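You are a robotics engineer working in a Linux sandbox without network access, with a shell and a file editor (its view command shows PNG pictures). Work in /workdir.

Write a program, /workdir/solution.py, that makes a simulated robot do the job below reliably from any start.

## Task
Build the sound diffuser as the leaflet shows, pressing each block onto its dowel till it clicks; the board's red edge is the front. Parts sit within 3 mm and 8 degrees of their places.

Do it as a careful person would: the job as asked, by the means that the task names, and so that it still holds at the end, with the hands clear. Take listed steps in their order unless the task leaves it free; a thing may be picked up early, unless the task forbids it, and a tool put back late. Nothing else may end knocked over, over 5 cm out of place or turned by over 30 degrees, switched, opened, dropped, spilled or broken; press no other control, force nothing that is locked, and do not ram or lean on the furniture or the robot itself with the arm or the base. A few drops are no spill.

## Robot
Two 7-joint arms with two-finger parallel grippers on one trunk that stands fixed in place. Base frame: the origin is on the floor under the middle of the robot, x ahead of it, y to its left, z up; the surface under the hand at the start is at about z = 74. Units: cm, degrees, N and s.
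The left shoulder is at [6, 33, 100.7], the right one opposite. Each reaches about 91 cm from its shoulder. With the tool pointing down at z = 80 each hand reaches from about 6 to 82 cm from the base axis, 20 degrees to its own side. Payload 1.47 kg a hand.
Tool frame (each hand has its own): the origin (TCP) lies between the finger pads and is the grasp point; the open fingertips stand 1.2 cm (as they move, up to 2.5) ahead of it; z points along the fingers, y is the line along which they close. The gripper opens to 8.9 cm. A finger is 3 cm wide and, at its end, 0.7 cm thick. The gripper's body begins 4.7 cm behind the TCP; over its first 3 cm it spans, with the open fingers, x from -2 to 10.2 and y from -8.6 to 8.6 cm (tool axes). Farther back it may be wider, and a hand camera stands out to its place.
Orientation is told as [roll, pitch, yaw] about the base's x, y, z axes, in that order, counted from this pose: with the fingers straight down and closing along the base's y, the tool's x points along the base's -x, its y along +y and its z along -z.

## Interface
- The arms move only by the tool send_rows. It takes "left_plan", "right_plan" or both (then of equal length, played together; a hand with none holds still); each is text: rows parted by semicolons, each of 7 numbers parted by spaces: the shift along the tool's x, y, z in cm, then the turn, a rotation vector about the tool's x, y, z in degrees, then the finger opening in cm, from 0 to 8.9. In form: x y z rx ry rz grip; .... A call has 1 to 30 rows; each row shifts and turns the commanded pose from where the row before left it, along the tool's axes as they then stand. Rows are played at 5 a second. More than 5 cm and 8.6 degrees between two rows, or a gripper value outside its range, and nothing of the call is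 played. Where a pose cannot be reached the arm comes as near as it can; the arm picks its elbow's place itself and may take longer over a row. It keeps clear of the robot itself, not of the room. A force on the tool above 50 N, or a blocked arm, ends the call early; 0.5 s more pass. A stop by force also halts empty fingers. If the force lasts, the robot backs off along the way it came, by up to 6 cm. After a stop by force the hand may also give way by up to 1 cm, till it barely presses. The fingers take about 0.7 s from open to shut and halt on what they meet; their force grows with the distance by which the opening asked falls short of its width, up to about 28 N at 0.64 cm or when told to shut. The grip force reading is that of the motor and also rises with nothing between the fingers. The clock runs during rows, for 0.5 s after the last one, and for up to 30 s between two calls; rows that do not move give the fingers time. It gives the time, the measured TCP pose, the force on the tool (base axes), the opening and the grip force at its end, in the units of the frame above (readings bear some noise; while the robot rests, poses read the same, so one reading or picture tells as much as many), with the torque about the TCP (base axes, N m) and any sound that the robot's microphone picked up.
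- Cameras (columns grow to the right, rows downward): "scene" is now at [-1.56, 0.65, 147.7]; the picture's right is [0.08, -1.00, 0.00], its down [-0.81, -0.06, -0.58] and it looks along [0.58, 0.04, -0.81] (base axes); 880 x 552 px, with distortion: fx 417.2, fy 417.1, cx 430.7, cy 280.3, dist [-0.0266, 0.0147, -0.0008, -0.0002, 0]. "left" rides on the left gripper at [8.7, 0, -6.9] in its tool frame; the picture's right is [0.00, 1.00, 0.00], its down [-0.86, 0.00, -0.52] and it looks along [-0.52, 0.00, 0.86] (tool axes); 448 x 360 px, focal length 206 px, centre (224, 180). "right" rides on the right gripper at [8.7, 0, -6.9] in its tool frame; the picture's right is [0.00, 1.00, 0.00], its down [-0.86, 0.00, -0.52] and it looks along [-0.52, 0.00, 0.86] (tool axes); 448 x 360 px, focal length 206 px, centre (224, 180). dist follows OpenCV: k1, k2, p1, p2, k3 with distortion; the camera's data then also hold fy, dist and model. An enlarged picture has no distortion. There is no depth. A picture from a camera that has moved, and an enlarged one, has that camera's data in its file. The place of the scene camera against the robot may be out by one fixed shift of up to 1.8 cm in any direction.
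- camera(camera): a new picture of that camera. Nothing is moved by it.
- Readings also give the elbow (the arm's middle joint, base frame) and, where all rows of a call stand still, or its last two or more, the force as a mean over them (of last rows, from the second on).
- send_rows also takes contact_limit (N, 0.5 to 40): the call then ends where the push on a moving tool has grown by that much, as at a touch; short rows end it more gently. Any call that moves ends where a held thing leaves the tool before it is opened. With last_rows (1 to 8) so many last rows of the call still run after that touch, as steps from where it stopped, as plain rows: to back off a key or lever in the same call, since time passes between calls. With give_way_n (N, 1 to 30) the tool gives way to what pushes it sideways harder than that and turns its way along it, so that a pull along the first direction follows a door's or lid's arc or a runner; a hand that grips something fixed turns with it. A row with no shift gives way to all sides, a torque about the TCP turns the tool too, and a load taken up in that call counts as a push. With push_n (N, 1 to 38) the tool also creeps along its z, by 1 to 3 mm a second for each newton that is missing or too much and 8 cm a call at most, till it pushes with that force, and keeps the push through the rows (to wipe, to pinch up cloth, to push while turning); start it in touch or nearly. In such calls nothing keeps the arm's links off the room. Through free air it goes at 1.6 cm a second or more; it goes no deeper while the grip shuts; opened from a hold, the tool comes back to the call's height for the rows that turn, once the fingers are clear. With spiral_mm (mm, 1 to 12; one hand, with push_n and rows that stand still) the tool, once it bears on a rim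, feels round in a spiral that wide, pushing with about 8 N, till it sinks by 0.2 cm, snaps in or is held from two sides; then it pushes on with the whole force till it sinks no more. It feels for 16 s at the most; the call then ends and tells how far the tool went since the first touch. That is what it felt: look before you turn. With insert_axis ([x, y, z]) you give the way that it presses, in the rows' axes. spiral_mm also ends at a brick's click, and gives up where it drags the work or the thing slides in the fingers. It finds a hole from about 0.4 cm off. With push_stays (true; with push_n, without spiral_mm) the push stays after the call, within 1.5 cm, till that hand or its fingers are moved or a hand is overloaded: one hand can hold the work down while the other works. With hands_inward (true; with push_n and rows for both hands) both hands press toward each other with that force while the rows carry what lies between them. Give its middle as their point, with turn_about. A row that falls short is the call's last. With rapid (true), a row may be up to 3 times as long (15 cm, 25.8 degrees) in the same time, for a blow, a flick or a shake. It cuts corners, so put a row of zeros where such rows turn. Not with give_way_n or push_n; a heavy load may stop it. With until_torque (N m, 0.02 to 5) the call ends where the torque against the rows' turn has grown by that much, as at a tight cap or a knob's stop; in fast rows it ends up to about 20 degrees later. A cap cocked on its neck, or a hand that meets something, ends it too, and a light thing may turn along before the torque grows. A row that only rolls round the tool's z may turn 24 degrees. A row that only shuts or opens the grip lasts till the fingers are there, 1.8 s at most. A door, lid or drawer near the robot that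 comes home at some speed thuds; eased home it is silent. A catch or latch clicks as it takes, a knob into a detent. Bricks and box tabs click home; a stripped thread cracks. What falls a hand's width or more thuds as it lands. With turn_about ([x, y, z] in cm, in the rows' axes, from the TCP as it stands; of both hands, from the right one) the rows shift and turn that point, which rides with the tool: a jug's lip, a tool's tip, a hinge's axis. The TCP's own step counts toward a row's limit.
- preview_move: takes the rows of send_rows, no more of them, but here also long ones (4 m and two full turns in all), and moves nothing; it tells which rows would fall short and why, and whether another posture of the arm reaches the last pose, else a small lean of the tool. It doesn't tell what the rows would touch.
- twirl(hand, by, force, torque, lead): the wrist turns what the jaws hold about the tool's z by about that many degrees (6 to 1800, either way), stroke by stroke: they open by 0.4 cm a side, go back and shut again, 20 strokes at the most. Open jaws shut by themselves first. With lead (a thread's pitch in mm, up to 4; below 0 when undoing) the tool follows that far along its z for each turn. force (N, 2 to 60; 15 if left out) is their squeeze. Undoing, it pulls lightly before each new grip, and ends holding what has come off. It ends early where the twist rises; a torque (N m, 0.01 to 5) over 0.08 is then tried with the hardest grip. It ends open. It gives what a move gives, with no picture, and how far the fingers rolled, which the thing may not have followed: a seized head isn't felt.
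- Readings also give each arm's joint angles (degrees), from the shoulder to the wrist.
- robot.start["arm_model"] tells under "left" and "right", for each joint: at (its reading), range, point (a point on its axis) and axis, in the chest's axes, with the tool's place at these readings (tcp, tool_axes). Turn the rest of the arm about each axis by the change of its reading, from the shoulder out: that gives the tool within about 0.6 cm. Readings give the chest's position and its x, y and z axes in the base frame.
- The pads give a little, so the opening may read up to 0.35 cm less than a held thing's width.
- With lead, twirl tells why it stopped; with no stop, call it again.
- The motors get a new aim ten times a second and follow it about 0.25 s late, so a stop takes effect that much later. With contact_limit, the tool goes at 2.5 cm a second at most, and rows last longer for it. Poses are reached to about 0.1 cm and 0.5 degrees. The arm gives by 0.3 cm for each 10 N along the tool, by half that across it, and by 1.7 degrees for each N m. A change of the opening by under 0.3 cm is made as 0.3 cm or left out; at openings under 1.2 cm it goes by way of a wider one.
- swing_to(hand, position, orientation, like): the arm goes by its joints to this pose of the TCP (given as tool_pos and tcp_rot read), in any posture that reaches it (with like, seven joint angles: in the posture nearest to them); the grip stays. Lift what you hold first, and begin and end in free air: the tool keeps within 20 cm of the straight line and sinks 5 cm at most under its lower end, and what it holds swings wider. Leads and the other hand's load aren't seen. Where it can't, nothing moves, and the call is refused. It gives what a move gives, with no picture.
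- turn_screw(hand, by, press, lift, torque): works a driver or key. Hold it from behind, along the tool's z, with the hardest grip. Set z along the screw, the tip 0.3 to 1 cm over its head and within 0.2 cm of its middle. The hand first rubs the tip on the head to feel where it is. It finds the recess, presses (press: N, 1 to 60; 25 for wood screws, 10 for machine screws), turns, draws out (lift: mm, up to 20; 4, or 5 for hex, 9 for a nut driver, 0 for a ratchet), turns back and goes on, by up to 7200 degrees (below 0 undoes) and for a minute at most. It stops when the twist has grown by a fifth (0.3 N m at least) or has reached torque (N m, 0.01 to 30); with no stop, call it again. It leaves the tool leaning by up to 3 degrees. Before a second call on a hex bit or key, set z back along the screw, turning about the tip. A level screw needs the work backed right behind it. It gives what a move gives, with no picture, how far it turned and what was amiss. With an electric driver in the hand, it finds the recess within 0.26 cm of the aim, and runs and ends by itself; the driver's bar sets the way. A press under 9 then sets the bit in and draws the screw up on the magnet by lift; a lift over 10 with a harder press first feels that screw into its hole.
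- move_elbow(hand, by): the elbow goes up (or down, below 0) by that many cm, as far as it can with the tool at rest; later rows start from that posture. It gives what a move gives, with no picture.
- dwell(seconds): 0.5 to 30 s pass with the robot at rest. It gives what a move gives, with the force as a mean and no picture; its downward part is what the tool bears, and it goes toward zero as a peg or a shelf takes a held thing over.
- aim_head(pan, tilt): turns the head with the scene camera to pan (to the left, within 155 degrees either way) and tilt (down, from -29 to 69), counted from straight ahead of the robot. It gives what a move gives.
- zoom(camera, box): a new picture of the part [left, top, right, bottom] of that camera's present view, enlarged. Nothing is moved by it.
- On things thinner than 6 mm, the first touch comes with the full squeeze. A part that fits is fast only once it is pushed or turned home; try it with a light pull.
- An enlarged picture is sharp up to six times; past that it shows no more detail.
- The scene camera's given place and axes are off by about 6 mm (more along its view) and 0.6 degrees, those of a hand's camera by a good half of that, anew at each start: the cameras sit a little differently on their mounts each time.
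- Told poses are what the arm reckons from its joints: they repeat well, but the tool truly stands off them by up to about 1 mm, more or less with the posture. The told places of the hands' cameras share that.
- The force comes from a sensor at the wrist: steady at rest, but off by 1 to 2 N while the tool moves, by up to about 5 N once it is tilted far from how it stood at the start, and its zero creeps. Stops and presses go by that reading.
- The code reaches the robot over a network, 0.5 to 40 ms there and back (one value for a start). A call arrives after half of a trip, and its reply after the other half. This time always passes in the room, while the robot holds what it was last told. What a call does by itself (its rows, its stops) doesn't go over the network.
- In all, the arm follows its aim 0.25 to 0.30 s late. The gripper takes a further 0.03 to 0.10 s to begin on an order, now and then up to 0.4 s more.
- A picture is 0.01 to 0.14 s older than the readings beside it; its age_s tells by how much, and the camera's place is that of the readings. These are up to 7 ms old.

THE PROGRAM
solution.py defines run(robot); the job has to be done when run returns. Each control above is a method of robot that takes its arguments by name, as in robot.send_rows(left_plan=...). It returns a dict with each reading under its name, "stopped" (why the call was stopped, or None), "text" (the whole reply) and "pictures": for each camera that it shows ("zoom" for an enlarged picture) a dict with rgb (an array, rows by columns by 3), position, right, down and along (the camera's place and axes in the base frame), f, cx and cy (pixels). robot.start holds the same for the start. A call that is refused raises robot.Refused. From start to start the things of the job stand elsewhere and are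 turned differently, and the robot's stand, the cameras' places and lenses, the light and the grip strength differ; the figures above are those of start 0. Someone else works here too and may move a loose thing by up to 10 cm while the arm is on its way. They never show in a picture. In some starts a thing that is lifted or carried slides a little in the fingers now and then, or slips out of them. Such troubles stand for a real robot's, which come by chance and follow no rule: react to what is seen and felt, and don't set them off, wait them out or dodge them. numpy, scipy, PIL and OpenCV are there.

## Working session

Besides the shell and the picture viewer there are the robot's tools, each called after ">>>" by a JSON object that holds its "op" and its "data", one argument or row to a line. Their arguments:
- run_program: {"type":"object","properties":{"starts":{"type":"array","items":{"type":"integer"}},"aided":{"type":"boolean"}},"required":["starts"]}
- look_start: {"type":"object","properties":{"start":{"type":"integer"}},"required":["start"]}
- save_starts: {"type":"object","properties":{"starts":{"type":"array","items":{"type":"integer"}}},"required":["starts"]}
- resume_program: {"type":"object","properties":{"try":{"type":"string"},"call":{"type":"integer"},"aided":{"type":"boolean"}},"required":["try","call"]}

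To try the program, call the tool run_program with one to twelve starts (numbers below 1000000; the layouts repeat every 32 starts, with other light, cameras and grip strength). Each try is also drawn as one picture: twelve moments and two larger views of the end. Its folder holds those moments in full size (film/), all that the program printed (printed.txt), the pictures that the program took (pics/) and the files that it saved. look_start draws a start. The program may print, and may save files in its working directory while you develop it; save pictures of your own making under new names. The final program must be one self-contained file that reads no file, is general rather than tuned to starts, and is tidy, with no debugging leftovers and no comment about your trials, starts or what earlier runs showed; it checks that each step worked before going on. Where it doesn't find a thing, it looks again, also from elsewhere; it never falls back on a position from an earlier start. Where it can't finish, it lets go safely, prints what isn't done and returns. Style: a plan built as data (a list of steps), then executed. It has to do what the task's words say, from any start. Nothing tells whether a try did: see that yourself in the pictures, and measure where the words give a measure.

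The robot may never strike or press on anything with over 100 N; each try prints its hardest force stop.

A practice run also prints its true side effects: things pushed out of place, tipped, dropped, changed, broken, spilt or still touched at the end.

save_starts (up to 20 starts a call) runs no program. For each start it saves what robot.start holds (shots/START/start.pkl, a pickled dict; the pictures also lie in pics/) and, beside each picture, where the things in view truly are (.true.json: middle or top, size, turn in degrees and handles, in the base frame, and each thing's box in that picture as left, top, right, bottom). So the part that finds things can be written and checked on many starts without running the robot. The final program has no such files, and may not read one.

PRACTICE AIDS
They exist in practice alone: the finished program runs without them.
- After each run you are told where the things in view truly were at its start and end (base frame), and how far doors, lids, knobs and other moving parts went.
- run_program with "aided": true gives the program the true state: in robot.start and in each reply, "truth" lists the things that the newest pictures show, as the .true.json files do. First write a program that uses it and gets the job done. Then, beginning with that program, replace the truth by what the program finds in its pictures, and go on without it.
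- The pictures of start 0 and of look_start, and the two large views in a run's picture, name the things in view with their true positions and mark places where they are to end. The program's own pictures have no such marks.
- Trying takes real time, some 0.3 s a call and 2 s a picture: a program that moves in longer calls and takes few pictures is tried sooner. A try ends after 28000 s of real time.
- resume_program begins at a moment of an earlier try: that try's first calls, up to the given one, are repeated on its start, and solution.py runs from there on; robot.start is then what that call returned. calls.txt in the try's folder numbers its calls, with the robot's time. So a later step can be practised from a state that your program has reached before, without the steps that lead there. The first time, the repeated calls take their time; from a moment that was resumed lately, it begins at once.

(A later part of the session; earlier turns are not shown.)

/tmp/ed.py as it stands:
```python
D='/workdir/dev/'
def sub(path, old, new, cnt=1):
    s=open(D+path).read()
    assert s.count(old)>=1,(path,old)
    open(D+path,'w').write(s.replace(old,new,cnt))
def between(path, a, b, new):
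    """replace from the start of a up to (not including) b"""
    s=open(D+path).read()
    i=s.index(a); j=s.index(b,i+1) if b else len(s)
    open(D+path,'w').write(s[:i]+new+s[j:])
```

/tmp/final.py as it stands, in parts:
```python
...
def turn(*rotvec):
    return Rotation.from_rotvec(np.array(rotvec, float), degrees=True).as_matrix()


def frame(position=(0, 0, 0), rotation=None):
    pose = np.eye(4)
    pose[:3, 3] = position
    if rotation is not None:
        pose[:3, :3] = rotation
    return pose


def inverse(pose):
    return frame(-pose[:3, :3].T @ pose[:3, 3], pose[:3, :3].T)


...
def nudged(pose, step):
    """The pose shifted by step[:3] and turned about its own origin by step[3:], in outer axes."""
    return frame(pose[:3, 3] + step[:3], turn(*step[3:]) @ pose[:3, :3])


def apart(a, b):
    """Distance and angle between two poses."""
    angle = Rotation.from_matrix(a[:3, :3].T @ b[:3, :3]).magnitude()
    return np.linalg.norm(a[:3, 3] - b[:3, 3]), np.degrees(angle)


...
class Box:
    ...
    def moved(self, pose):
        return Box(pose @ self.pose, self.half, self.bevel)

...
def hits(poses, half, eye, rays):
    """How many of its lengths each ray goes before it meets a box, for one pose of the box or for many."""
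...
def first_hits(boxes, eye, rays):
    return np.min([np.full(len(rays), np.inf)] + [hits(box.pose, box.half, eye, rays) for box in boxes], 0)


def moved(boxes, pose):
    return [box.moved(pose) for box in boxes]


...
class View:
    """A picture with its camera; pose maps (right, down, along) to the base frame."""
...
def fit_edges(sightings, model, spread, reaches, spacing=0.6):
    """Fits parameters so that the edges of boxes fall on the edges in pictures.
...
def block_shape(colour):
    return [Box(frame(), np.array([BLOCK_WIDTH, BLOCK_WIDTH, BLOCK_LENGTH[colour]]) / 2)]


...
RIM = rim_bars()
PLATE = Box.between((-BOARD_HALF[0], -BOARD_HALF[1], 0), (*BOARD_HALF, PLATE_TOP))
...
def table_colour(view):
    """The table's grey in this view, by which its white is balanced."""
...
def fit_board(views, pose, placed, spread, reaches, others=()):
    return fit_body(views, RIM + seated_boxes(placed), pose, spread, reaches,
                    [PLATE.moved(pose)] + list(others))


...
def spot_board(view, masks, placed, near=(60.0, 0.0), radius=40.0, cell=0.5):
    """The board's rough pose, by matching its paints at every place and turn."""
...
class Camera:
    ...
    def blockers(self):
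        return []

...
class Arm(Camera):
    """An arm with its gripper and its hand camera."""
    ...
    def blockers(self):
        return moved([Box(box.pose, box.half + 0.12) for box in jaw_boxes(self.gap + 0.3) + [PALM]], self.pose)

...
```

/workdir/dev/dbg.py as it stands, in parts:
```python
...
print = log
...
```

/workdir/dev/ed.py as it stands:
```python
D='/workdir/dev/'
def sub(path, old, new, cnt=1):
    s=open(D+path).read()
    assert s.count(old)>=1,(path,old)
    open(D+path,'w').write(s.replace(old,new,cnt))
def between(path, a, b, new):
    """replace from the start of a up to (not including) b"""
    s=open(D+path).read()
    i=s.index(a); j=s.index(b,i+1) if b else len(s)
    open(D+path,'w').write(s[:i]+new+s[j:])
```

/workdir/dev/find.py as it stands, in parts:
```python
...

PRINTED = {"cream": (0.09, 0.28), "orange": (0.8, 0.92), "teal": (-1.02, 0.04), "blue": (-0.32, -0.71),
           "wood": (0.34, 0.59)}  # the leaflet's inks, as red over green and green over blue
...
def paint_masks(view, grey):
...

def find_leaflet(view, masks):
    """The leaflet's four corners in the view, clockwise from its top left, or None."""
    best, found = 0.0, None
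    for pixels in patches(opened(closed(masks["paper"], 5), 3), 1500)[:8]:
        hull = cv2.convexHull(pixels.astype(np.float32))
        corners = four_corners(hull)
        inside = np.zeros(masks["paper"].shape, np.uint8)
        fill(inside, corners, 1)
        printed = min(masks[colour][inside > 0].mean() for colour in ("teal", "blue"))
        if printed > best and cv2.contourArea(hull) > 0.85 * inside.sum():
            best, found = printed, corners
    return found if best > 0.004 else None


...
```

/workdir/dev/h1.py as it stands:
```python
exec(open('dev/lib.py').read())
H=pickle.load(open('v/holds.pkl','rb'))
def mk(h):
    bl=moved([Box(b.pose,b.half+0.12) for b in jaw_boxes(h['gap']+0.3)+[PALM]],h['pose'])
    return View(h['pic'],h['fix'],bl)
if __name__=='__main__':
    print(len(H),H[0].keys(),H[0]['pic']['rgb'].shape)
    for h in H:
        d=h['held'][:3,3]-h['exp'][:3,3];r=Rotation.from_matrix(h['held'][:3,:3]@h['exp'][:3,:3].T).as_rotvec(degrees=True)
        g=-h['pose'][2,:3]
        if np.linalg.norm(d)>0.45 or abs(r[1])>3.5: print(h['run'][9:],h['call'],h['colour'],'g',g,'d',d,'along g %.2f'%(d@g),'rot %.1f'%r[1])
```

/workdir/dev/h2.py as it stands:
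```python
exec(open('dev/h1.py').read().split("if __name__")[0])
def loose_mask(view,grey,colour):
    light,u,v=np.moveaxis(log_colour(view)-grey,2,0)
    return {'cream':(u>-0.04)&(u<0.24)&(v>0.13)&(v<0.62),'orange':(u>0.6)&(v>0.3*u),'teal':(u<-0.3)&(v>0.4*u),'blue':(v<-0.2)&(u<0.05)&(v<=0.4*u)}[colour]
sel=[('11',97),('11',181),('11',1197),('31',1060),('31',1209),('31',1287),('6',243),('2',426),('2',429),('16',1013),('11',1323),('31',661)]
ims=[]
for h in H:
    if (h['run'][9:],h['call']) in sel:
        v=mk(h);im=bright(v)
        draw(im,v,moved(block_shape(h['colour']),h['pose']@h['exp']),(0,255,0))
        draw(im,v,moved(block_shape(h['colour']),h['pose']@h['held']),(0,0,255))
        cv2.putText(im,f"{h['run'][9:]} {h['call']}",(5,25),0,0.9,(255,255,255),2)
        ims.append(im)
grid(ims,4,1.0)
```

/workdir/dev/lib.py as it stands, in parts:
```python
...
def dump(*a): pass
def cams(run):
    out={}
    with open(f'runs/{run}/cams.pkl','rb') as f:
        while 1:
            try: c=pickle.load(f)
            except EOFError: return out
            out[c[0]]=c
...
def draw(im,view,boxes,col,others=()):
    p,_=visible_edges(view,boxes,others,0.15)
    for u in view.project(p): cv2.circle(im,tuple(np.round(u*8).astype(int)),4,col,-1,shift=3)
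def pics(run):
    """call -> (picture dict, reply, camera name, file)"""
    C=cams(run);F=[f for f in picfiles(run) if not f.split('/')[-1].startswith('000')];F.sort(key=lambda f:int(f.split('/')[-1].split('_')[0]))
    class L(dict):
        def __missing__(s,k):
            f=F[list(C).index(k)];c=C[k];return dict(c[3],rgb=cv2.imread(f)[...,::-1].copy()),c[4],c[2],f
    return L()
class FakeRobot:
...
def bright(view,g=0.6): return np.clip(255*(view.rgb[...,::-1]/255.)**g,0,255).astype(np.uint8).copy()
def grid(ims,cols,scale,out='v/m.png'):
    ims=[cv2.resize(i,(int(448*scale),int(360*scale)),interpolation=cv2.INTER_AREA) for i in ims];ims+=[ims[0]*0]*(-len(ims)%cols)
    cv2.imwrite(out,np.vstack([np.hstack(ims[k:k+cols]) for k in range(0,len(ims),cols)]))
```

```bash
cd /workdir; python - <<'EOF'
exec(open('dev/ed.py').read())
between('find.py','def find_leaflet','def find_leaflet','') if 0 else None
sub('find.py','def find_leaflet(','''def slides(downs):
    """How a block may have slid down between the fingers: as a shift and turn about the pads, and the way down."""
    yield np.zeros(3), 0, downs[0]
    for down, distance in itertools.product(downs, (0.6, 1.2, 1.8, 2.4, 3.0)):
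        yield distance * down, 0, down
    for angle, distance in itertools.product((-26, -13, 13, 26), (0, 1, 2)):
        yield distance * downs[0], angle, downs[0]


def fit_held(view, painted, colour, tool, expected, downs):
    """A held block's pose in the tool's frame, or None. downs are the ways in which its weight has pulled it."""
    half, pads = block_shape(colour)[0].half - SHADED_RIM, frame((0, 0, 1.2))
    uv = np.array(list(itertools.product(range(3, view.width, 5), range(3, view.height, 5))))
    uv = uv[first_hits(view.blockers, view.eye, view.rays(uv)) == np.inf]
    rays, painted, rated = view.rays(uv), painted[uv[:, 1], uv[:, 0]], []
    for shift, angle, down in slides(downs):
        start = pads @ frame(shift, turn(0, angle, 0)) @ inverse(pads) @ expected
        axes = turn(0, np.degrees(np.arctan2(down[0], down[2])), 0)
        play = 1 + 1.5 * np.linalg.norm(shift) + 0.2 * abs(angle)

        def pose(x, start=start, axes=axes):
            return nudged(start, np.concatenate([axes @ x[:3], x[3:]]))

        x, share, count = fit_edges([(view, [Box(frame(), half)], ())], lambda x: [(view.pose, tool @ pose(x))],
                                    (0.1 * play, 0.1, 0.3, 0.5, 1.2 * play, 0.5), (0.45, 0.3, 0.2, 0.12, 0.1), 0.35)
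        inner, outer, ring = (hits(tool @ pose(x), half + more, view.eye, rays) < np.inf for more in (-0.1, 0.1, 0.7))
        ring &= ~outer
        cover = painted[inner].sum() / max(inner.sum(), 1) - 0.5 * painted[ring].sum() / max(ring.sum(), 1)
        distance, turned = apart(pose(x), expected)
        if share > 0.5 and count > 15:
            rated.append((share + cover - 0.06 * distance - 0.015 * turned, share, pose(x)))
    return max(rated, key=lambda fit: fit[0], default=None)


def find_leaflet(''')
sub('find.py','PRINTED =','SHADED_RIM = 0.035  # how much smaller a block looks between the fingers\nPRINTED =')
EOF
cat > dev/h6.py <<'EOF'
exec(open('dev/h2.py').read().split("sel=[")[0])
part=int(sys.argv[1]);out={}
for k,h in enumerate(H):
    if k%2!=part: continue
    v=mk(h);g=-h['pose'][2,:3]
    # gravity at the pick: along the block's axis if it stood, else across it
    a=h['exp'][:3,2];other=np.array([-g[2],0,g[0]]);other*=np.sign(other[2]+1e-6)
    downs=[g]+([other] if other[2]>0.4 else [])
    out[k]=[fit_held(v,m,h['colour'],h['pose'],h['exp'],downs) for m in (loose_mask(v,h['grey'],h['colour']),paint_masks(v,h['grey'])[h['colour']])]
pickle.dump(out,open(f'v/new{part}.pkl','wb'))
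EOF
export OMP_NUM_THREADS=1 OPENBLAS_NUM_THREADS=1; time (python dev/h6.py 0 & python dev/h6.py 1; wait)
cat > dev/h7.py <<'EOF'
exec(open('dev/h2.py').read().split("sel=[")[0])
R={**pickle.load(open('v/new0.pkl','rb')),**pickle.load(open('v/new1.pkl','rb'))}
def diff(f,exp,g):
    d=f[:3,3]-exp[:3,3]
    return np.array([d@g,d[0]*g[2]-d[2]*g[0],Rotation.from_matrix(f[:3,:3]@exp[:3,:3].T).as_rotvec(degrees=True)[1]])
A=[]
for k,h in enumerate(H):
    g=-h['pose'][2,:3];o=diff(h['held'],h['exp'],g)
    if R[k][0] is None: print(h['run'],h['call'],'none');continue
    a,b=(diff(r[2],h['exp'],g) for r in R[k]);A.append(np.r_[o,a])
    if (np.abs(a)>(0.6,0.25,2.5)).any() or (np.abs(a-o)>(0.5,0.25,3)).any() or (np.abs(a-b)>(0.3,0.15,2)).any():
        print(f"{h['run'][9:]:>2} {h['call']:4} {h['colour'][0]} g{g[0]:5.2f} old",o,'new',a,'s%.2f'%R[k][0][1],'std' if (np.abs(a-b)>(0.3,0.15,2)).any() else '',b if (np.abs(a-b)>(0.3,0.15,2)).any() else '')
print(np.percentile(A,[5,25,50,75,95],axis=0))
EOF
python dev/h7.py
```

```text
11   97 c g-0.41 old [ -0.16   0.13 -14.56] new [ 0.03  0.01 -0.04] s0.79  
11  181 c g-0.41 old [ -0.18   0.14 -14.53] new [ 0.03  0.02 -0.01] s0.77  
11  186 c g-0.62 old [-0.1   0.01 -0.29] new [-0.05 -0.01  0.  ] s0.62 std [ 0.59  0.08 -0.22]
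11  798 t g-0.87 old [ 0.7   0.17 -0.01] new [ 0.62  0.12 -0.29] s0.95  
11  854 t g 0.50 old [-0.09 -0.29 -0.48] new [-0.08 -0.33  0.54] s0.68  
11 1013 t g 0.00 old [ 0.25 -0.27 -0.17] new [ 0.04 -0.    0.13] s0.73  
11 1077 b g-0.41 old [0.44 0.11 0.5 ] new [0.65 0.15 0.77] s0.98  
11 1142 b g-0.41 old [ 1.26 -0.1   0.29] new [ 1.05 -0.03  0.25] s0.91  
11 1177 b g-0.97 old [ 0.07  0.33 -1.31] new [-0.01  0.34 -0.63] s0.96  
11 1197 b g-0.71 old [-0.67 -0.4  -2.01] new [ 0.02 -0.01  0.18] s0.93  
11 1200 b g-0.71 old [ 0.08  0.04 -0.26] new [-0.01  0.02 -0.23] s0.82 std [ 0.66  0.09 -1.11]
11 1204 b g-0.73 old [0.91 0.42 2.14] new [ 0.7   0.13 -1.45] s1.00  
11 1323 b g 0.71 old [ 0.04 -1.46 -0.54] new [ 0.03 -1.29 -0.22] s0.95  
16  357 o g-0.26 old [0.39 0.07 3.22] new [ 0.33  0.05 -0.07] s0.72  
16 1013 b g 0.71 old [ 2.5  -0.47  1.2 ] new [ 2.57 -0.12  0.98] s0.95  
 2  289 o g-0.97 old [0.   0.28 0.26] new [-0.05  0.26  0.2 ] s0.96  
 2  364 o g-0.41 old [1.12 0.05 1.35] new [1.22 0.01 1.55] s0.97  
 2  426 o g 0.00 old [ 1.06  0.82 12.44] new [2.58 0.37 2.52] s0.71  
 2  429 o g 0.00 old [ 1.7 -0.9 10.6] new [  1.32  -0.32 -11.92] s0.79  
 2  492 o g 0.50 old [ 0.04 -0.22 -1.27] new [ 0.05 -0.52 -0.18] s0.89  
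 2  883 t g 0.50 old [ 0.18 -0.36 -0.12] new [ 0.13 -0.27 -0.34] s1.00  
 2  919 t g 0.21 old [ 0.31 -0.31 -0.19] new [ 0.15 -0.02  0.13] s0.82  
 2  971 t g 0.71 old [ 0.   -0.46  0.46] new [-0.01 -0.35 -0.14] s0.80  
 2 1029 b g 0.71 old [ 0.41 -0.5  -0.36] new [ 0.14 -0.94 -0.66] s0.91  
 2 1210 b g 0.50 old [ 0.64 -0.48  0.29] new [-0.15 -0.01 -0.1 ] s0.75  
 2 1291 b g-0.00 old [0.06 0.04 0.3 ] new [1.69 0.19 0.7 ] s0.88  
 2 1296 b g 0.01 old [1.78 0.06 0.55] new [1.64 0.17 0.43] s0.87  
 2 1355 b g 0.50 old [ 0.69 -0.48  0.22] new [ 0.01 -0.41  0.32] s0.82  
21  223 c g-0.00 old [-0.27 -0.02 -3.18] new [-0.03  0.01 -0.15] s1.00  
25  821 t g 0.71 old [-0.03 -0.38  0.38] new [-0.02 -0.31 -0.01] s0.88  
26  139 c g-0.57 old [ 0.49 -0.25 -1.15] new [-0.03 -0.03  0.06] s0.97  
26  831 t g 0.21 old [ 0.27 -0.35  0.03] new [ 0.05 -0.    0.28] s0.77  
26 1168 b g 0.71 old [-0.1  -0.29 -1.18] new [ 0.01 -0.47  0.32] s0.84  
29  919 b g 0.87 old [-0.02 -0.63  1.06] new [-0.   -0.57  0.31] s0.95  
29 1089 b g 0.71 old [ 0.62 -0.54 -0.63] new [-0.18 -0.    0.08] s0.75  
31  536 o g-0.71 old [-0.05  0.11 -0.56] new [ -0.28  -0.18 -11.77] s0.85  
31  661 t g-0.41 old [ 1.88  0.19 -0.9 ] new [ 1.67  0.27 -0.89] s0.96  
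31 1060 b g-0.71 old [-1.12 -0.07  0.73] new [-0.06  0.   -0.04] s0.57  
31 1063 b g-0.71 old [ 0.04 -0.01  0.04] new [ 1.1   0.06 -0.8 ] s0.82  
31 1067 b g-0.70 old [ 1.27 -0.01 -0.12] new [ 1.09 -0.   -0.14] s1.00  
31 1153 b g-0.21 old [ 1.8   0.06 -0.03] new [ 1.42  0.23 -0.4 ] s0.99  
31 1204 b g-0.71 old [ 0.07  0.03 -0.21] new [ 0.61 -0.05  0.57] s0.57  
31 1209 b g-0.71 old [ -0.53  -0.92 -12.59] new [-0.06  0.02 -0.23] s1.00  
31 1287 b g-0.71 old [  0.61  -1.01 -11.14] new [ 0.56 -0.06  0.67] s1.00  
31 1292 b g-0.83 old [-0.05  0.    0.18] new [-0.26  1.15 14.64] s1.00  
 6  198 c g-0.58 old [ 0.52 -0.27 -0.85] new [ 0.06  0.04 -0.11] s0.80  
 6  201 c g-0.58 old [-0.1   0.29 -0.62] new [ 0.    0.01 -0.04] s0.85  
 6  243 c g-0.59 old [  0.43  -0.41 -14.3 ] new [-0.16 -0.03  0.01] s0.78  
[[-0.07 -0.27 -0.8  -0.13 -0.12 -0.27]
 [ 0.01 -0.09 -0.14 -0.08 -0.01 -0.07]
 [ 0.07 -0.02  0.11 -0.03  0.01  0.01]
 [ 0.2   0.02  0.32  0.06  0.04  0.15]
 [ 0.43  0.17  0.97  0.31  0.13  0.51]]
real	1m54.337s
user	3m45.732s
sys	0m0.300s
```

```bash
cd /workdir; grep -h "calib\|^.\{0,14\}board \[" runs/017_start*/log.txt | grep -v "==" | cut -c1-170 | grep calib; grep -h '"board\|diffuser' -r shots/20/pics/*scene*.true.json | head -3; python - <<'EOF'
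import json,glob
for n in (1,11,16,2,20,21,25,26,29,3,31,6):
    d=json.load(open(glob.glob(f'/workdir/shots/{n}/pics/*scene*.true.json')[0]))
    d=d if isinstance(d,list) else d.get('things',d)
    print(n,[ {k:v for k,v in t.items() if k in('name','middle','top','turn','yaw')} for t in d if 'board' in str(t.get('name')) or 'base' in str(t.get('name'))][:1])
EOF
```

```text
  28.0 #27 calib left [-0.22  0.01  0.27  0.13  0.14  0.09] board [48.03 -3.54 73.92] yaw -175.27 share 0.90
  53.5 #53 calib right [ 0.11  0.26 -0.27 -0.02  0.03  0.16] board [47.85 -3.62 73.98] yaw -175.49 share 0.80
  30.6 #27 calib left [ 0.23 -0.07  0.29  0.15 -0.14  0.02] board [71.96  9.32 73.98] yaw -88.16 share 0.82
  59.8 #53 calib right [-0.03 -0.05 -0.26  0.25 -0.1   0.08] board [71.79  9.26 73.99] yaw -87.96 share 0.88
  30.0 #27 calib left [-0.16 -0.33  0.63  0.07  0.11  0.11] board [68.89  0.44 73.86] yaw -91.64 share 0.90
  58.1 #53 calib right [ 0.17 -0.17  0.66  0.09  0.17 -0.24] board [69.08  0.45 73.97] yaw -91.71 share 0.94
  30.4 #27 calib left [-0.01  0.36  0.62 -0.29  0.06  0.12] board [67.45 -0.16 73.79] yaw -90.47 share 0.80
  56.9 #53 calib right [ 0.42 -0.04  0.6   0.01 -0.28 -0.25] board [67.49  0.14 73.87] yaw -89.91 share 0.97
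  31.1 #28 calib left [ 0.33  0.31 -0.2  -0.23  0.28  0.17] board [66.75 -1.38 73.97] yaw 162.56 share 0.83
  58.6 #54 calib right [ 0.12  0.13  0.13  0.07 -0.2  -0.  ] board [67.31 -1.37 74.01] yaw 162.51 share 0.84
  29.4 #27 calib left [-0.15  0.22  0.9   0.1   0.29 -0.07] board [46.24  4.57 73.93] yaw -170.38 share 0.96
  56.3 #52 calib right [ 0.27 -0.25  0.31  0.25 -0.01  0.01] board [46.32  4.44 73.88] yaw -170.44 share 0.79
  30.7 #28 calib left [-0.11  0.02  0.48  0.14  0.2   0.07] board [66.52  1.88 73.99] yaw -94.03 share 0.90
  57.4 #54 calib right [ 0.07  0.09 -0.21  0.2  -0.07 -0.03] board [66.3   1.9  73.98] yaw -93.62 share 0.86
  29.5 #27 calib left [ 0.34  0.23  0.03 -0.03  0.01  0.55] board [74.54 -0.05 73.83] yaw -89.26 share 0.85
  55.6 #53 calib right [ 0.31  0.05 -0.21 -0.19  0.02 -0.35] board [74.57 -0.   73.83] yaw -89.21 share 0.86
  30.5 #28 calib left [-0.1  -0.19  0.19 -0.15  0.14  0.49] board [68.98  0.04 73.91] yaw 2.96 share 0.85
  56.4 #54 calib right [ 0.04 -0.03 -0.16  0.27  0.02 -0.1 ] board [68.94  0.02 73.77] yaw 3.31 share 0.82
  29.2 #26 calib left [ 0.05  0.31  0.02 -0.22 -0.01  0.  ] board [67.47  5.08 73.85] yaw -89.99 share 0.90
  54.6 #51 calib right [ 0.01 -0.26 -0.19  0.11  0.04 -0.15] board [67.51  5.19 73.92] yaw -90.01 share 0.87
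  28.6 #26 calib left [ 0.01 -0.21  0.21  0.17  0.02 -0.02] board [70.83 -1.63 73.98] yaw -101.49 share 0.94
  55.3 #52 calib right [-0.06  0.02  0.3   0.22 -0.26 -0.19] board [70.92 -1.63 74.21] yaw -101.27 share 0.87
  29.4 #27 calib left [ 0.01  0.29  0.28  0.14 -0.22  0.15] board [70.83 -7.58 74.04] yaw -172.84 share 0.82
  55.5 #53 calib right [-0.17 -0.01  0.73  0.2  -0.12  0.02] board [72.36 -7.32 74.  ] yaw -172.99 share 0.67
{"time_s": 0.0, "things": [{"name": "diffuser board", "centre": [66.8, -1.5, 75.5], "size": [23.7, 19.6, 3.0], "yaw": 162.0, "tilt": 0, "foot_top_z": [74.0, 77.0], "box": [374, 201, 469, 286]}, {"name": "cream diffuser block", "centre": [58.6, 21.8, 75.2], "size": [4.0, 4.0, 2.5], "yaw": 21.0, "tilt": 0, "foot_top_z": [74.0, 76.5], "box": [322, 255, 343, 277]}, {"name": "cream diffuser block", "centre": [66.4, 31.4, 75.2], "size": [4.0, 4.0, 2.5], "yaw": -52.0, "tilt": 0, "foot_top_z": [74.0, 76.5], "box": [288, 233, 311, 254]}, {"name": "cream diffuser block", "centre": [58.0, 43.5, 75.2], "size": [4.0, 4.0, 2.5], "yaw": -90.0, "tilt": 0, "foot_top_z": [74.0, 76.5], "box": [232, 260, 256, 278]}, {"name": "cream diffuser block", "centre": [40.6, 29.4, 75.2], "size": [4.0, 4.0, 2.5], "yaw": 177.0, "tilt": 0, "foot_top_z": [74.0, 76.5], "box": [273, 319, 299, 341]}, {"name": "cream diffuser block", "centre": [39.7, 10.9, 75.2], "size": [4.0, 4.0, 2.5], "yaw": 35.0, "tilt": 0, "foot_top_z": [74.0, 76.5], "box": [358, 318, 383, 346]}, {"name": "orange diffuser block", "centre": [67.1, -43.2, 76.0], "size": [4.0, 4.0, 5.0], "yaw": -123.0, "tilt": 90, "foot_top_z": [74.0, 78.0], "box": [570, 223, 598, 249]}, {"name": "orange diffuser block", "centre": [75.1, -23.8, 76.0], "size": [4.0, 4.0, 5.0], "yaw": 6.0, "tilt": 90, "foot_top_z": [74.0, 78.0]},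 {"name": "orange diffuser block", "centre": [42.6, -1.0, 76.0], "size": [4.0, 4.0, 5.0], "yaw": -151.0, "tilt": 90, "foot_top_z": [74.0, 78.0], "box": [412, 302, 438, 335]}, {"name": "orange diffuser block", "centre": [37.4, -9.2, 76.0], "size": [4.0, 4.0, 5.0], "yaw": 33.0, "tilt": 90, "foot_top_z": [74.0, 78.0], "box": [449, 321, 479, 355]}, {"name": "teal diffuser block", "centre": [80.2, 29.0, 76.0], "size": [4.0, 4.0, 7.5], "yaw": 115.0, "tilt": 90, "foot_top_z": [74.0, 78.0], "box": [302, 192, 333, 219]}, {"name": "teal diffuser block", "centre": [53.5, 31.2, 76.0], "size": [4.0, 4.0, 7.5], "yaw": 107.0, "tilt": 90, "foot_top_z": [74.0, 78.0], "box": [270, 266, 308, 296]}, {"name": "teal diffuser block", "centre": [47.7, 47.5, 76.0], "size": [4.0, 4.0, 7.5], "yaw": -168.0, "tilt": 90, "foot_top_z": [74.0, 78.0], "box": [198, 283, 227, 322]}, {"name": "teal diffuser block", "centre": [66.2, 39.8, 76.0], "size": [4.0, 4.0, 7.5], "yaw": 45.0, "tilt": 90, "foot_top_z": [74.0, 78.0], "box": [250, 226, 283, 259]}, {"name": "teal diffuser block", "centre": [66.9, 52.8, 76.0], "size": [4.0, 4.0, 7.5], "yaw": 74.0, "tilt": 90, "foot_top_z": [74.0, 78.0], "box": [197, 234, 237, 254]}, {"name": "blue diffuser block", "centre": [71.9, 18.7, 76.0], "size": [4.0, 4.0, 10.0], "yaw": -171.0, "tilt": 90, "foot_top_z": [74.0, 78.0], "box": [341, 207, 360, 245]}]}
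1 [{'name': 'diffuser board', 'yaw': -175.0}]
11 [{'name': 'diffuser board', 'yaw': -88.0}]
16 [{'name': 'diffuser board', 'yaw': -92.0}]
2 [{'name': 'diffuser board', 'yaw': -90.0}]
20 [{'name': 'diffuser board', 'yaw': 162.0}]
21 [{'name': 'diffuser board', 'yaw': -170.0}]
25 [{'name': 'diffuser board', 'yaw': -94.0}]
26 [{'name': 'diffuser board', 'yaw': -89.0}]
29 [{'name': 'diffuser board', 'yaw': 3.0}]
3 [{'name': 'diffuser board', 'yaw': -90.0}]
31 [{'name': 'diffuser board', 'yaw': -101.0}]
6 [{'name': 'diffuser board', 'yaw': -173.0}]
```

```bash
cd /workdir; cat > dev/c1.py <<'EOF'
exec(open('dev/lib.py').read())
import json
def truth_board(n):
    d=json.load(open(glob.glob(f'/workdir/shots/{n%32}/pics/*scene*.true.json')[0]))
    t=[t for t in d['things'] if 'board' in t['name']][0]
    return frame((*t['centre'][:2],74),turn(0,0,t['yaw']))
def calib_views(run,side):
    C=cams(run);P=pics(run);n=int(run.split('start')[1]);out=[]
    for k,c in C.items():
        if k<60 and c[2]==side:
            p,r,name,f=P[k];arm=Arm(FakeRobot(n),side);arm.pose=View(p).told@inverse(arm.mount)
            out.append(View(p,None,arm.blockers()))
    return out[0],out[1:6]
def cal(views,start,sz=1,reaches=(1.2,0.9,0.6,0.4,0.25,0.15,0.12),loose=[]):
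    def model(x): return [(v.told@nudged(frame(),x[:6]),nudged(start,x[6:])) for v in views]
    s=[(v,RIM,[PLATE.moved(start)]+loose) for v in views]
    x,share,_=fit_edges(s,model,(0.4,0.4,0.4,0.4,0.4,0.4,1,1,sz,0.1,0.1,3),reaches)
    return x[:6],nudged(start,x[6:]),share
if __name__=='__main__':
  for run in sorted(glob.glob('runs/017*')):
    run=run[5:];n=int(run.split('start')[1]);T=truth_board(n)
    for side in('left','right'):
        w,views=calib_views(run,side)
        print(n,side[0],end=' ')
        for sz in (1,0.03):
            x,b,s=cal(views,T,sz);print(x,'err',b[:3,3]-T[:3,3],'s%.2f |'%s,end=' ')
        print()
        if n==20 and side=='right':
            ims=[]
            for v in views:
                v.pose=v.told@nudged(frame(),x);im=bright(v);draw(im,v,moved(RIM,b),(0,255,0),[PLATE.moved(b)]);ims.append(im)
            grid(ims,3,1.2)
EOF
python dev/c1.py
```

```text
1 l [-0.24  0.01  0.28  0.12  0.17  0.08] err [ 0.03  0.06 -0.07] s0.83 | [-0.22  0.05  0.24  0.16  0.12  0.13] err [ 0.02  0.07 -0.02] s0.86 | 
1 r [ 0.11  0.26 -0.27 -0.02  0.04  0.15] err [-0.15 -0.02 -0.02] s0.80 | [ 0.11  0.27 -0.29 -0.03  0.05  0.14] err [-0.15 -0.02 -0.  ] s0.81 | 
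11 l [ 0.18 -0.1   0.27  0.08 -0.02 -0.  ] err [0.17 0.01 0.01] s0.78 | [ 0.2  -0.11  0.28  0.07 -0.06 -0.01] err [0.17 0.01 0.  ] s0.79 | 
11 r [-0.03 -0.05 -0.26  0.25 -0.1   0.08] err [-0.01 -0.04 -0.01] s0.88 | [-0.02 -0.04 -0.27  0.26 -0.11  0.06] err [-0.01 -0.05 -0.  ] s0.88 | 
16 l [-0.15 -0.37  0.69  0.    0.09  0.2 ] err [-0.18  0.05 -0.16] s0.85 | [-0.17 -0.33  0.55 -0.04  0.07  0.24] err [-0.27  0.1  -0.01] s0.85 | 
16 r [ 0.15 -0.17  0.68  0.1   0.18 -0.24] err [-0.    0.04 -0.02] s0.89 | [ 0.15 -0.17  0.66  0.1   0.18 -0.23] err [-0.02  0.03 -0.  ] s0.89 | 
2 l [-0.01  0.35  0.62 -0.31  0.07  0.12] err [-0.05 -0.16 -0.21] s0.80 | [-0.07  0.51  0.45 -0.2   0.09  0.28] err [-0.15 -0.1  -0.  ] s0.81 | 
2 r [ 0.4  -0.01  0.56  0.03 -0.25 -0.23] err [-0.03  0.13 -0.07] s0.91 | [ 0.38  0.02  0.51  0.03 -0.22 -0.22] err [-0.05  0.12 -0.01] s0.88 | 
20 l [ 0.33  0.31 -0.2  -0.23  0.28  0.17] err [-0.05  0.12 -0.03] s0.83 | [ 0.33  0.32 -0.22 -0.23  0.29  0.14] err [-0.06  0.12 -0.01] s0.82 | 
20 r [ 0.18 -0.13  0.84 -0.13 -0.35  0.02] err [ 0.05 -0.04  0.04] s0.83 | [ 0.19 -0.15  0.85 -0.15 -0.37  0.02] err [ 0.07 -0.03  0.  ] s0.84 | 
21 l [-0.13  0.21  0.91  0.1   0.25 -0.11] err [-0.06 -0.03 -0.05] s0.84 | [-0.11  0.23  0.86  0.09  0.19 -0.1 ] err [-0.08 -0.01  0.  ] s0.84 | 
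21 r [ 0.24 -0.3   0.36  0.21  0.05  0.04] err [ 0.01 -0.16 -0.13] s0.69 | [ 0.15 -0.15  0.27  0.38  0.3  -0.26] err [ 0.03 -0.18 -0.01] s0.72 | 
25 l [-0.12  0.02  0.49  0.14  0.21  0.13] err [0.13 0.08 0.02] s0.88 | [-0.12  0.01  0.5   0.14  0.22  0.13] err [0.13 0.08 0.01] s0.88 | 
25 r [ 0.07  0.09 -0.21  0.2  -0.07 -0.03] err [-0.1   0.1  -0.02] s0.86 | [ 0.07  0.1  -0.23  0.2  -0.07 -0.02] err [-0.11  0.1  -0.  ] s0.86 | 
26 l [ 0.35  0.22  0.03 -0.04 -0.03  0.57] err [-0.05  0.05 -0.19] s0.86 | [ 0.39  0.29 -0.16 -0.07 -0.08  0.56] err [-0.14  0.11 -0.02] s0.81 | 
26 r [ 0.31  0.04 -0.2  -0.2   0.04 -0.36] err [-0.03  0.1  -0.18] s0.86 | [ 0.26  0.09 -0.39 -0.25  0.08 -0.31] err [-0.11  0.06 -0.02] s0.82 | 
29 l [-0.1  -0.17  0.17 -0.14  0.16  0.47] err [-0.03  0.04 -0.05] s0.81 | [-0.1  -0.15  0.12 -0.14  0.15  0.44] err [-0.06  0.05 -0.  ] s0.81 | 
29 r [ 0.05 -0.11 -0.13  0.15  0.01 -0.07] err [-0.06  0.03 -0.27] s0.83 | [ 0.06  0.09 -0.35  0.31 -0.04 -0.02] err [-0.16 -0.06 -0.02] s0.81 | 
3 l [ 0.06  0.31  0.01 -0.22 -0.01 -0.  ] err [-0.03  0.08 -0.14] s0.90 | [ 0.14  0.33 -0.12 -0.27 -0.13 -0.01] err [-0.08  0.1  -0.03] s0.87 | 
3 r [ 0.01 -0.26 -0.19  0.11  0.04 -0.15] err [ 0.01  0.19 -0.08] s0.87 | [-0.03 -0.23 -0.27  0.1   0.09 -0.16] err [-0.02  0.15 -0.  ] s0.87 | 
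31 l [ 0.01 -0.22  0.25  0.17  0.01  0.02] err [ 0.05  0.06 -0.02] s0.86 | [ 0.01 -0.22  0.24  0.16  0.01  0.02] err [ 0.04  0.06 -0.  ] s0.87 | 
31 r [-0.09  0.02  0.26  0.18 -0.24 -0.06] err [0.1  0.06 0.29] s0.87 | [-0.16 -0.05  0.57  0.23 -0.12 -0.19] err [0.27 0.06 0.01] s0.77 | 
6 l [ 0.01  0.29  0.28  0.14 -0.22  0.15] err [-0.07 -0.18  0.04] s0.82 | [ 0.    0.25  0.31  0.1  -0.22  0.19] err [-0.05 -0.2   0.01] s0.82 | 
6 r [-0.14 -0.04  0.78  0.18 -0.18  0.04] err [ 0.1  -0.09 -0.02] s0.78 | [-0.13 -0.04  0.76  0.16 -0.19  0.04] err [ 0.08 -0.1   0.  ] s0.78 | 
```

View /workdir/v/m.png

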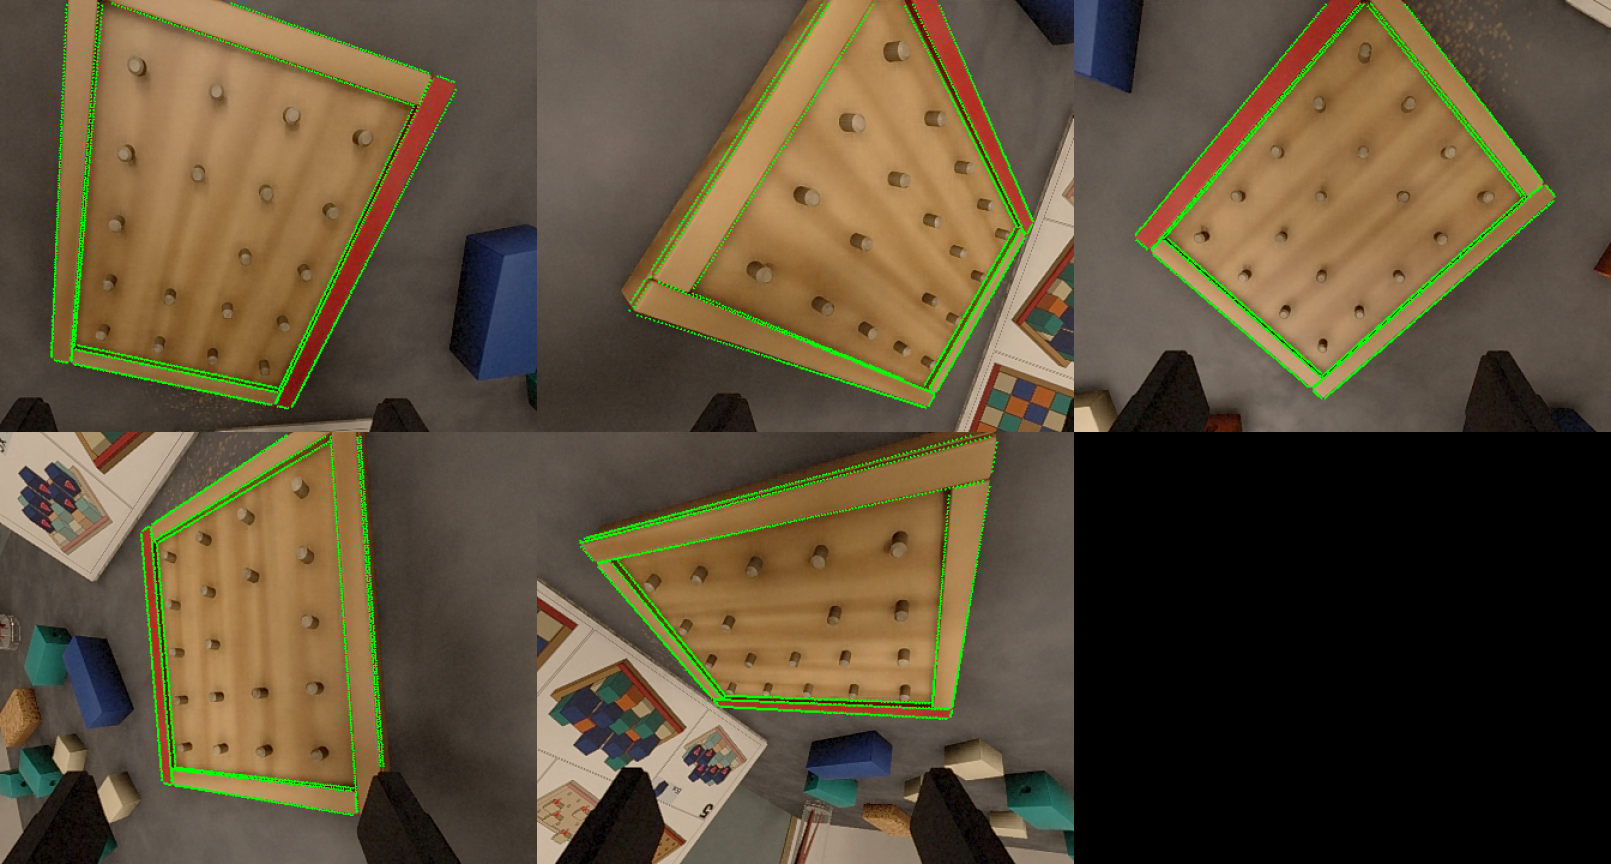

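```bash
cd /workdir; cat > dev/c2.py <<'EOF'
exec(open('dev/c1.py').read().split("if __name__")[0])
def cal(views,start,fix,reaches):
    def model(x): return [(v.told@nudged(fix,x[:6]),nudged(start,x[6:])) for v in views]
    s=[(v,RIM,[PLATE.moved(start)]) for v in views]
    x,share,n=fit_edges(s,model,(0.5,0.5,0.8,0.5,0.5,0.5,1,1,0.15,0.1,0.1,3),reaches)
    return nudged(fix,x[:6]),nudged(start,x[6:]),share
part=int(sys.argv[1])
for run in sorted(glob.glob('runs/017*'))[part::2]:
    run=run[5:];n=int(run.split('start')[1]);T=truth_board(n)
    for side in('left','right'):
        w,views=calib_views(run,side);grey=table_colour(w)
        rough=spot_board(w,paint_masks(w,grey),{},T[:2,3]+(0.3,-0.2),14)
        print(n,side[0],'rough',rough[:2,3]-T[:2,3],'%.1f'%apart(rough,T)[1]);t=time.time();res=[]
        for along in (0,-0.8,0.8):
            fix=frame((0,0,along))
            for v in views: v.pose=v.told@fix
            fits=[fit_board(views,rough@frame((dx,dy,0)),{},(1,1,0,0,0,4),(1.2,0.7,0.4)) for dx,dy in itertools.product((0,-1.5,1.5),repeat=2)]
            start=max(fits,key=lambda f:f[1])[0]
            f,b,s=cal(views,start,fix,(0.9,0.6,0.4,0.3,0.2,0.15,0.12))
            res.append((s,f,b));print('    ',f[:3,3],b[:3,3]-T[:3,3],'%.3f'%s,end='')
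        print(' %.1f'%(time.time()-t))
EOF
export OMP_NUM_THREADS=1 OPENBLAS_NUM_THREADS=1; python dev/c2.py 0 >v/a.txt & python dev/c2.py 1 >v/b.txt; wait; cat v/a.txt v/b.txt
```

```text
1 l rough [-0.2  0.3] 1.0
     [-0.26  0.01  0.28] [ 0.02  0.06 -0.07] 0.835     [-0.26  0.01  0.28] [ 0.02  0.06 -0.06] 0.833     [-0.26  0.01  0.28] [ 0.02  0.06 -0.07] 0.835 3.2
1 r rough [-0.2 -0.2] 1.0
     [ 0.11  0.28 -0.28] [-0.15 -0.02 -0.01] 0.818     [ 0.11  0.28 -0.29] [-0.15 -0.02 -0.01] 0.816     [ 0.06 -0.07  1.33] [ 0.45  0.78 -0.03] 0.477 3.4
16 l rough [-0.2  0.3] 0.0
     [-0.16 -0.37  0.67] [-0.19  0.06 -0.13] 0.871     [-0.15 -0.02 -0.95] [-0.76 -0.66 -0.04] 0.627     [-0.16 -0.37  0.69] [-0.18  0.06 -0.14] 0.852 3.3
16 r rough [-0.2 -0.2] 0.0
     [ 0.15 -0.18  0.7 ] [-0.    0.04 -0.03] 0.884     [ 0.08  0.12 -1.04] [ 0.84  0.87 -0.09] 0.614     [ 0.15 -0.18  0.7 ] [ 0.    0.04 -0.03] 0.883 3.3
20 l rough [ 0.3 -0.7] 2.0
     [ 0.33  0.3  -0.21] [-0.05  0.12 -0.03] 0.830     [ 0.04 -0.22 -0.77] [-0.86 -0.26  0.06] 0.421     [ 0.33  0.31 -0.2 ] [-0.05  0.12 -0.03] 0.826 3.5
20 r rough [0.8 0.3] 2.0
     [ 0.2  -0.14  0.85] [ 0.05 -0.04  0.02] 0.829     [ 0.12  0.25 -0.96] [-0.55  0.93 -0.02] 0.627     [ 0.2  -0.14  0.85] [ 0.06 -0.04  0.02] 0.829 3.4
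25 l rough [ 0.3 -0.2] 2.0
     [-0.13  0.02  0.49] [0.13 0.08 0.02] 0.880     [-0.11  0.35 -1.54] [0.95 0.91 0.08] 0.649     [-0.13  0.02  0.5 ] [0.13 0.08 0.02] 0.879 3.4
25 r rough [0.3 0.3] 2.0
     [ 0.04  0.1  -0.24] [-0.11  0.1   0.  ] 0.838     [ 0.04  0.1  -0.25] [-0.11  0.1   0.01] 0.845     [ 0.11 -0.12 -0.19] [ 1.46 -0.   -0.06] 0.533 3.5
29 l rough [ 0.3 -0.2] 3.0
     [-0.11 -0.18  0.18] [-0.03  0.04 -0.06] 0.821     [-0.11 -0.17  0.17] [-0.03  0.04 -0.05] 0.816     [-0.2  -0.02  0.06] [1.32 0.18 0.15] 0.632 3.4
29 r rough [ 0.3 -0.2] 1.0
     [-0.01 -0.02 -0.21] [-0.1   0.   -0.19] 0.800     [-0.01 -0.02 -0.22] [-0.1  -0.   -0.18] 0.796     [ 0.04 -0.14  0.89] [-0.92  0.39 -0.04] 0.360 3.4
31 l rough [ 0.3 -0.2] 3.0
     [ 0.01 -0.22  0.26] [ 0.05  0.06 -0.02] 0.862     [ 0.04  0.1  -1.49] [ 0.79 -0.78  0.03] 0.578     [ 0.01 -0.22  0.26] [ 0.05  0.05 -0.02] 0.863 3.5
31 r rough [0.3 0.8] 1.0
     [-0.09 -0.03  0.32] [0.12 0.08 0.23] 0.826     [-0.18  0.23 -1.26] [-0.31  0.92  0.24] 0.548     [-0.09 -0.03  0.33] [0.12 0.08 0.22] 0.822 3.4
11 l rough [ 0.8 -0.2] 0.0
     [ 0.21 -0.1   0.28] [ 0.17  0.01 -0.  ] 0.792     [-0.83 -0.07 -0.76] [ 0.74 -0.68 -0.05] 0.309     [ 0.21 -0.1   0.29] [ 0.17  0.01 -0.  ] 0.789 3.2
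11 r rough [ 0.3 -0.2] 0.0
     [-0.01 -0.03 -0.28] [-0.02 -0.05  0.  ] 0.882     [ 0.04 -0.   -0.2 ] [-1.44 -0.09 -0.05] 0.584     [ 0.03 -0.42  1.41] [ 0.72 -0.64 -0.06] 0.475 3.2
2 l rough [-0.7 -0.2] 2.0
     [-0.12  0.49  0.16] [-0.24  0.35  0.11] 0.464     [ 0.12  0.05 -1.09] [-1.46 -0.03  0.08] 0.402     [-0.03  0.36  0.6 ] [-0.04  1.28 -0.2 ] 0.626 3.4
2 r rough [-0.2  0.3] 2.0
     [ 0.41 -0.01  0.56] [-0.03  0.13 -0.07] 0.908     [0.44 0.23 0.24] [-0.12 -0.06 -0.17] 0.611     [ 0.41 -0.01  0.57] [-0.03  0.13 -0.07] 0.908 3.4
21 l rough [-0.2  0.3] 2.0
     [-0.11  0.2   0.95] [-0.08 -0.04 -0.06] 0.835     [ 0.04 -0.01 -0.24] [ 0.67  0.17 -0.04] 0.413     [-0.11  0.2   0.95] [-0.09 -0.04 -0.06] 0.831 3.2
21 r rough [ 0.8 -0.2] 2.0
     [ 0.24 -0.28  0.36] [ 0.01 -0.16 -0.12] 0.691     [ 0.2  -0.16  0.23] [ 0.03 -0.14  0.01] 0.747     [ 0.25 -0.29  0.36] [ 0.   -0.16 -0.12] 0.695 3.3
26 l rough [-0.2 -0.2] 1.0
     [ 0.37  0.25 -0.02] [-0.07  0.07 -0.14] 0.871     [-0.17 -0.4  -0.51] [-0.91  0.94 -0.32] 0.451     [0.37 0.24 0.01] [-0.07  0.06 -0.16] 0.867 3.4
26 r rough [-0.2 -0.2] 1.0
     [ 0.31  0.05 -0.24] [-0.04  0.09 -0.14] 0.870     [ 0.31  0.05 -0.25] [-0.05  0.08 -0.13] 0.869     [ 0.29 -0.18  1.45] [ 0.66 -0.5  -0.17] 0.508 3.4
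3 l rough [-0.7 -0.2] 2.0
     [ 0.06  0.31 -0.  ] [-0.04  0.08 -0.13] 0.897     [-0.02 -0.08 -0.97] [-0.88  0.86  0.29] 0.435     [0.   0.13 0.96] [-0.09  0.72  0.  ] 0.263 3.5
3 r rough [0.3 0.3] 2.0
     [ 0.01 -0.26 -0.2 ] [ 0.01  0.19 -0.07] 0.879     [ 0.01 -0.26 -0.21] [ 0.01  0.19 -0.06] 0.878     [ 0.13 -0.55  1.51] [ 0.7  -0.45 -0.14] 0.455 3.4
6 l rough [-0.2  0.3] 1.0
     [0.01 0.29 0.29] [-0.07 -0.19  0.04] 0.821     [-0.16  0.49 -1.68] [ 0.77 -0.7   0.19] 0.631     [0.01 0.29 0.3 ] [-0.06 -0.19  0.03] 0.821 3.5
6 r rough [0.3 0.8] 1.0
     [-0.14 -0.04  0.82] [ 0.12 -0.08 -0.05] 0.786     [-0.19  0.31 -0.99] [ 1.08 -0.67 -0.12] 0.548     [-0.14 -0.04  0.83] [ 0.12 -0.08 -0.06] 0.790 3.5
```

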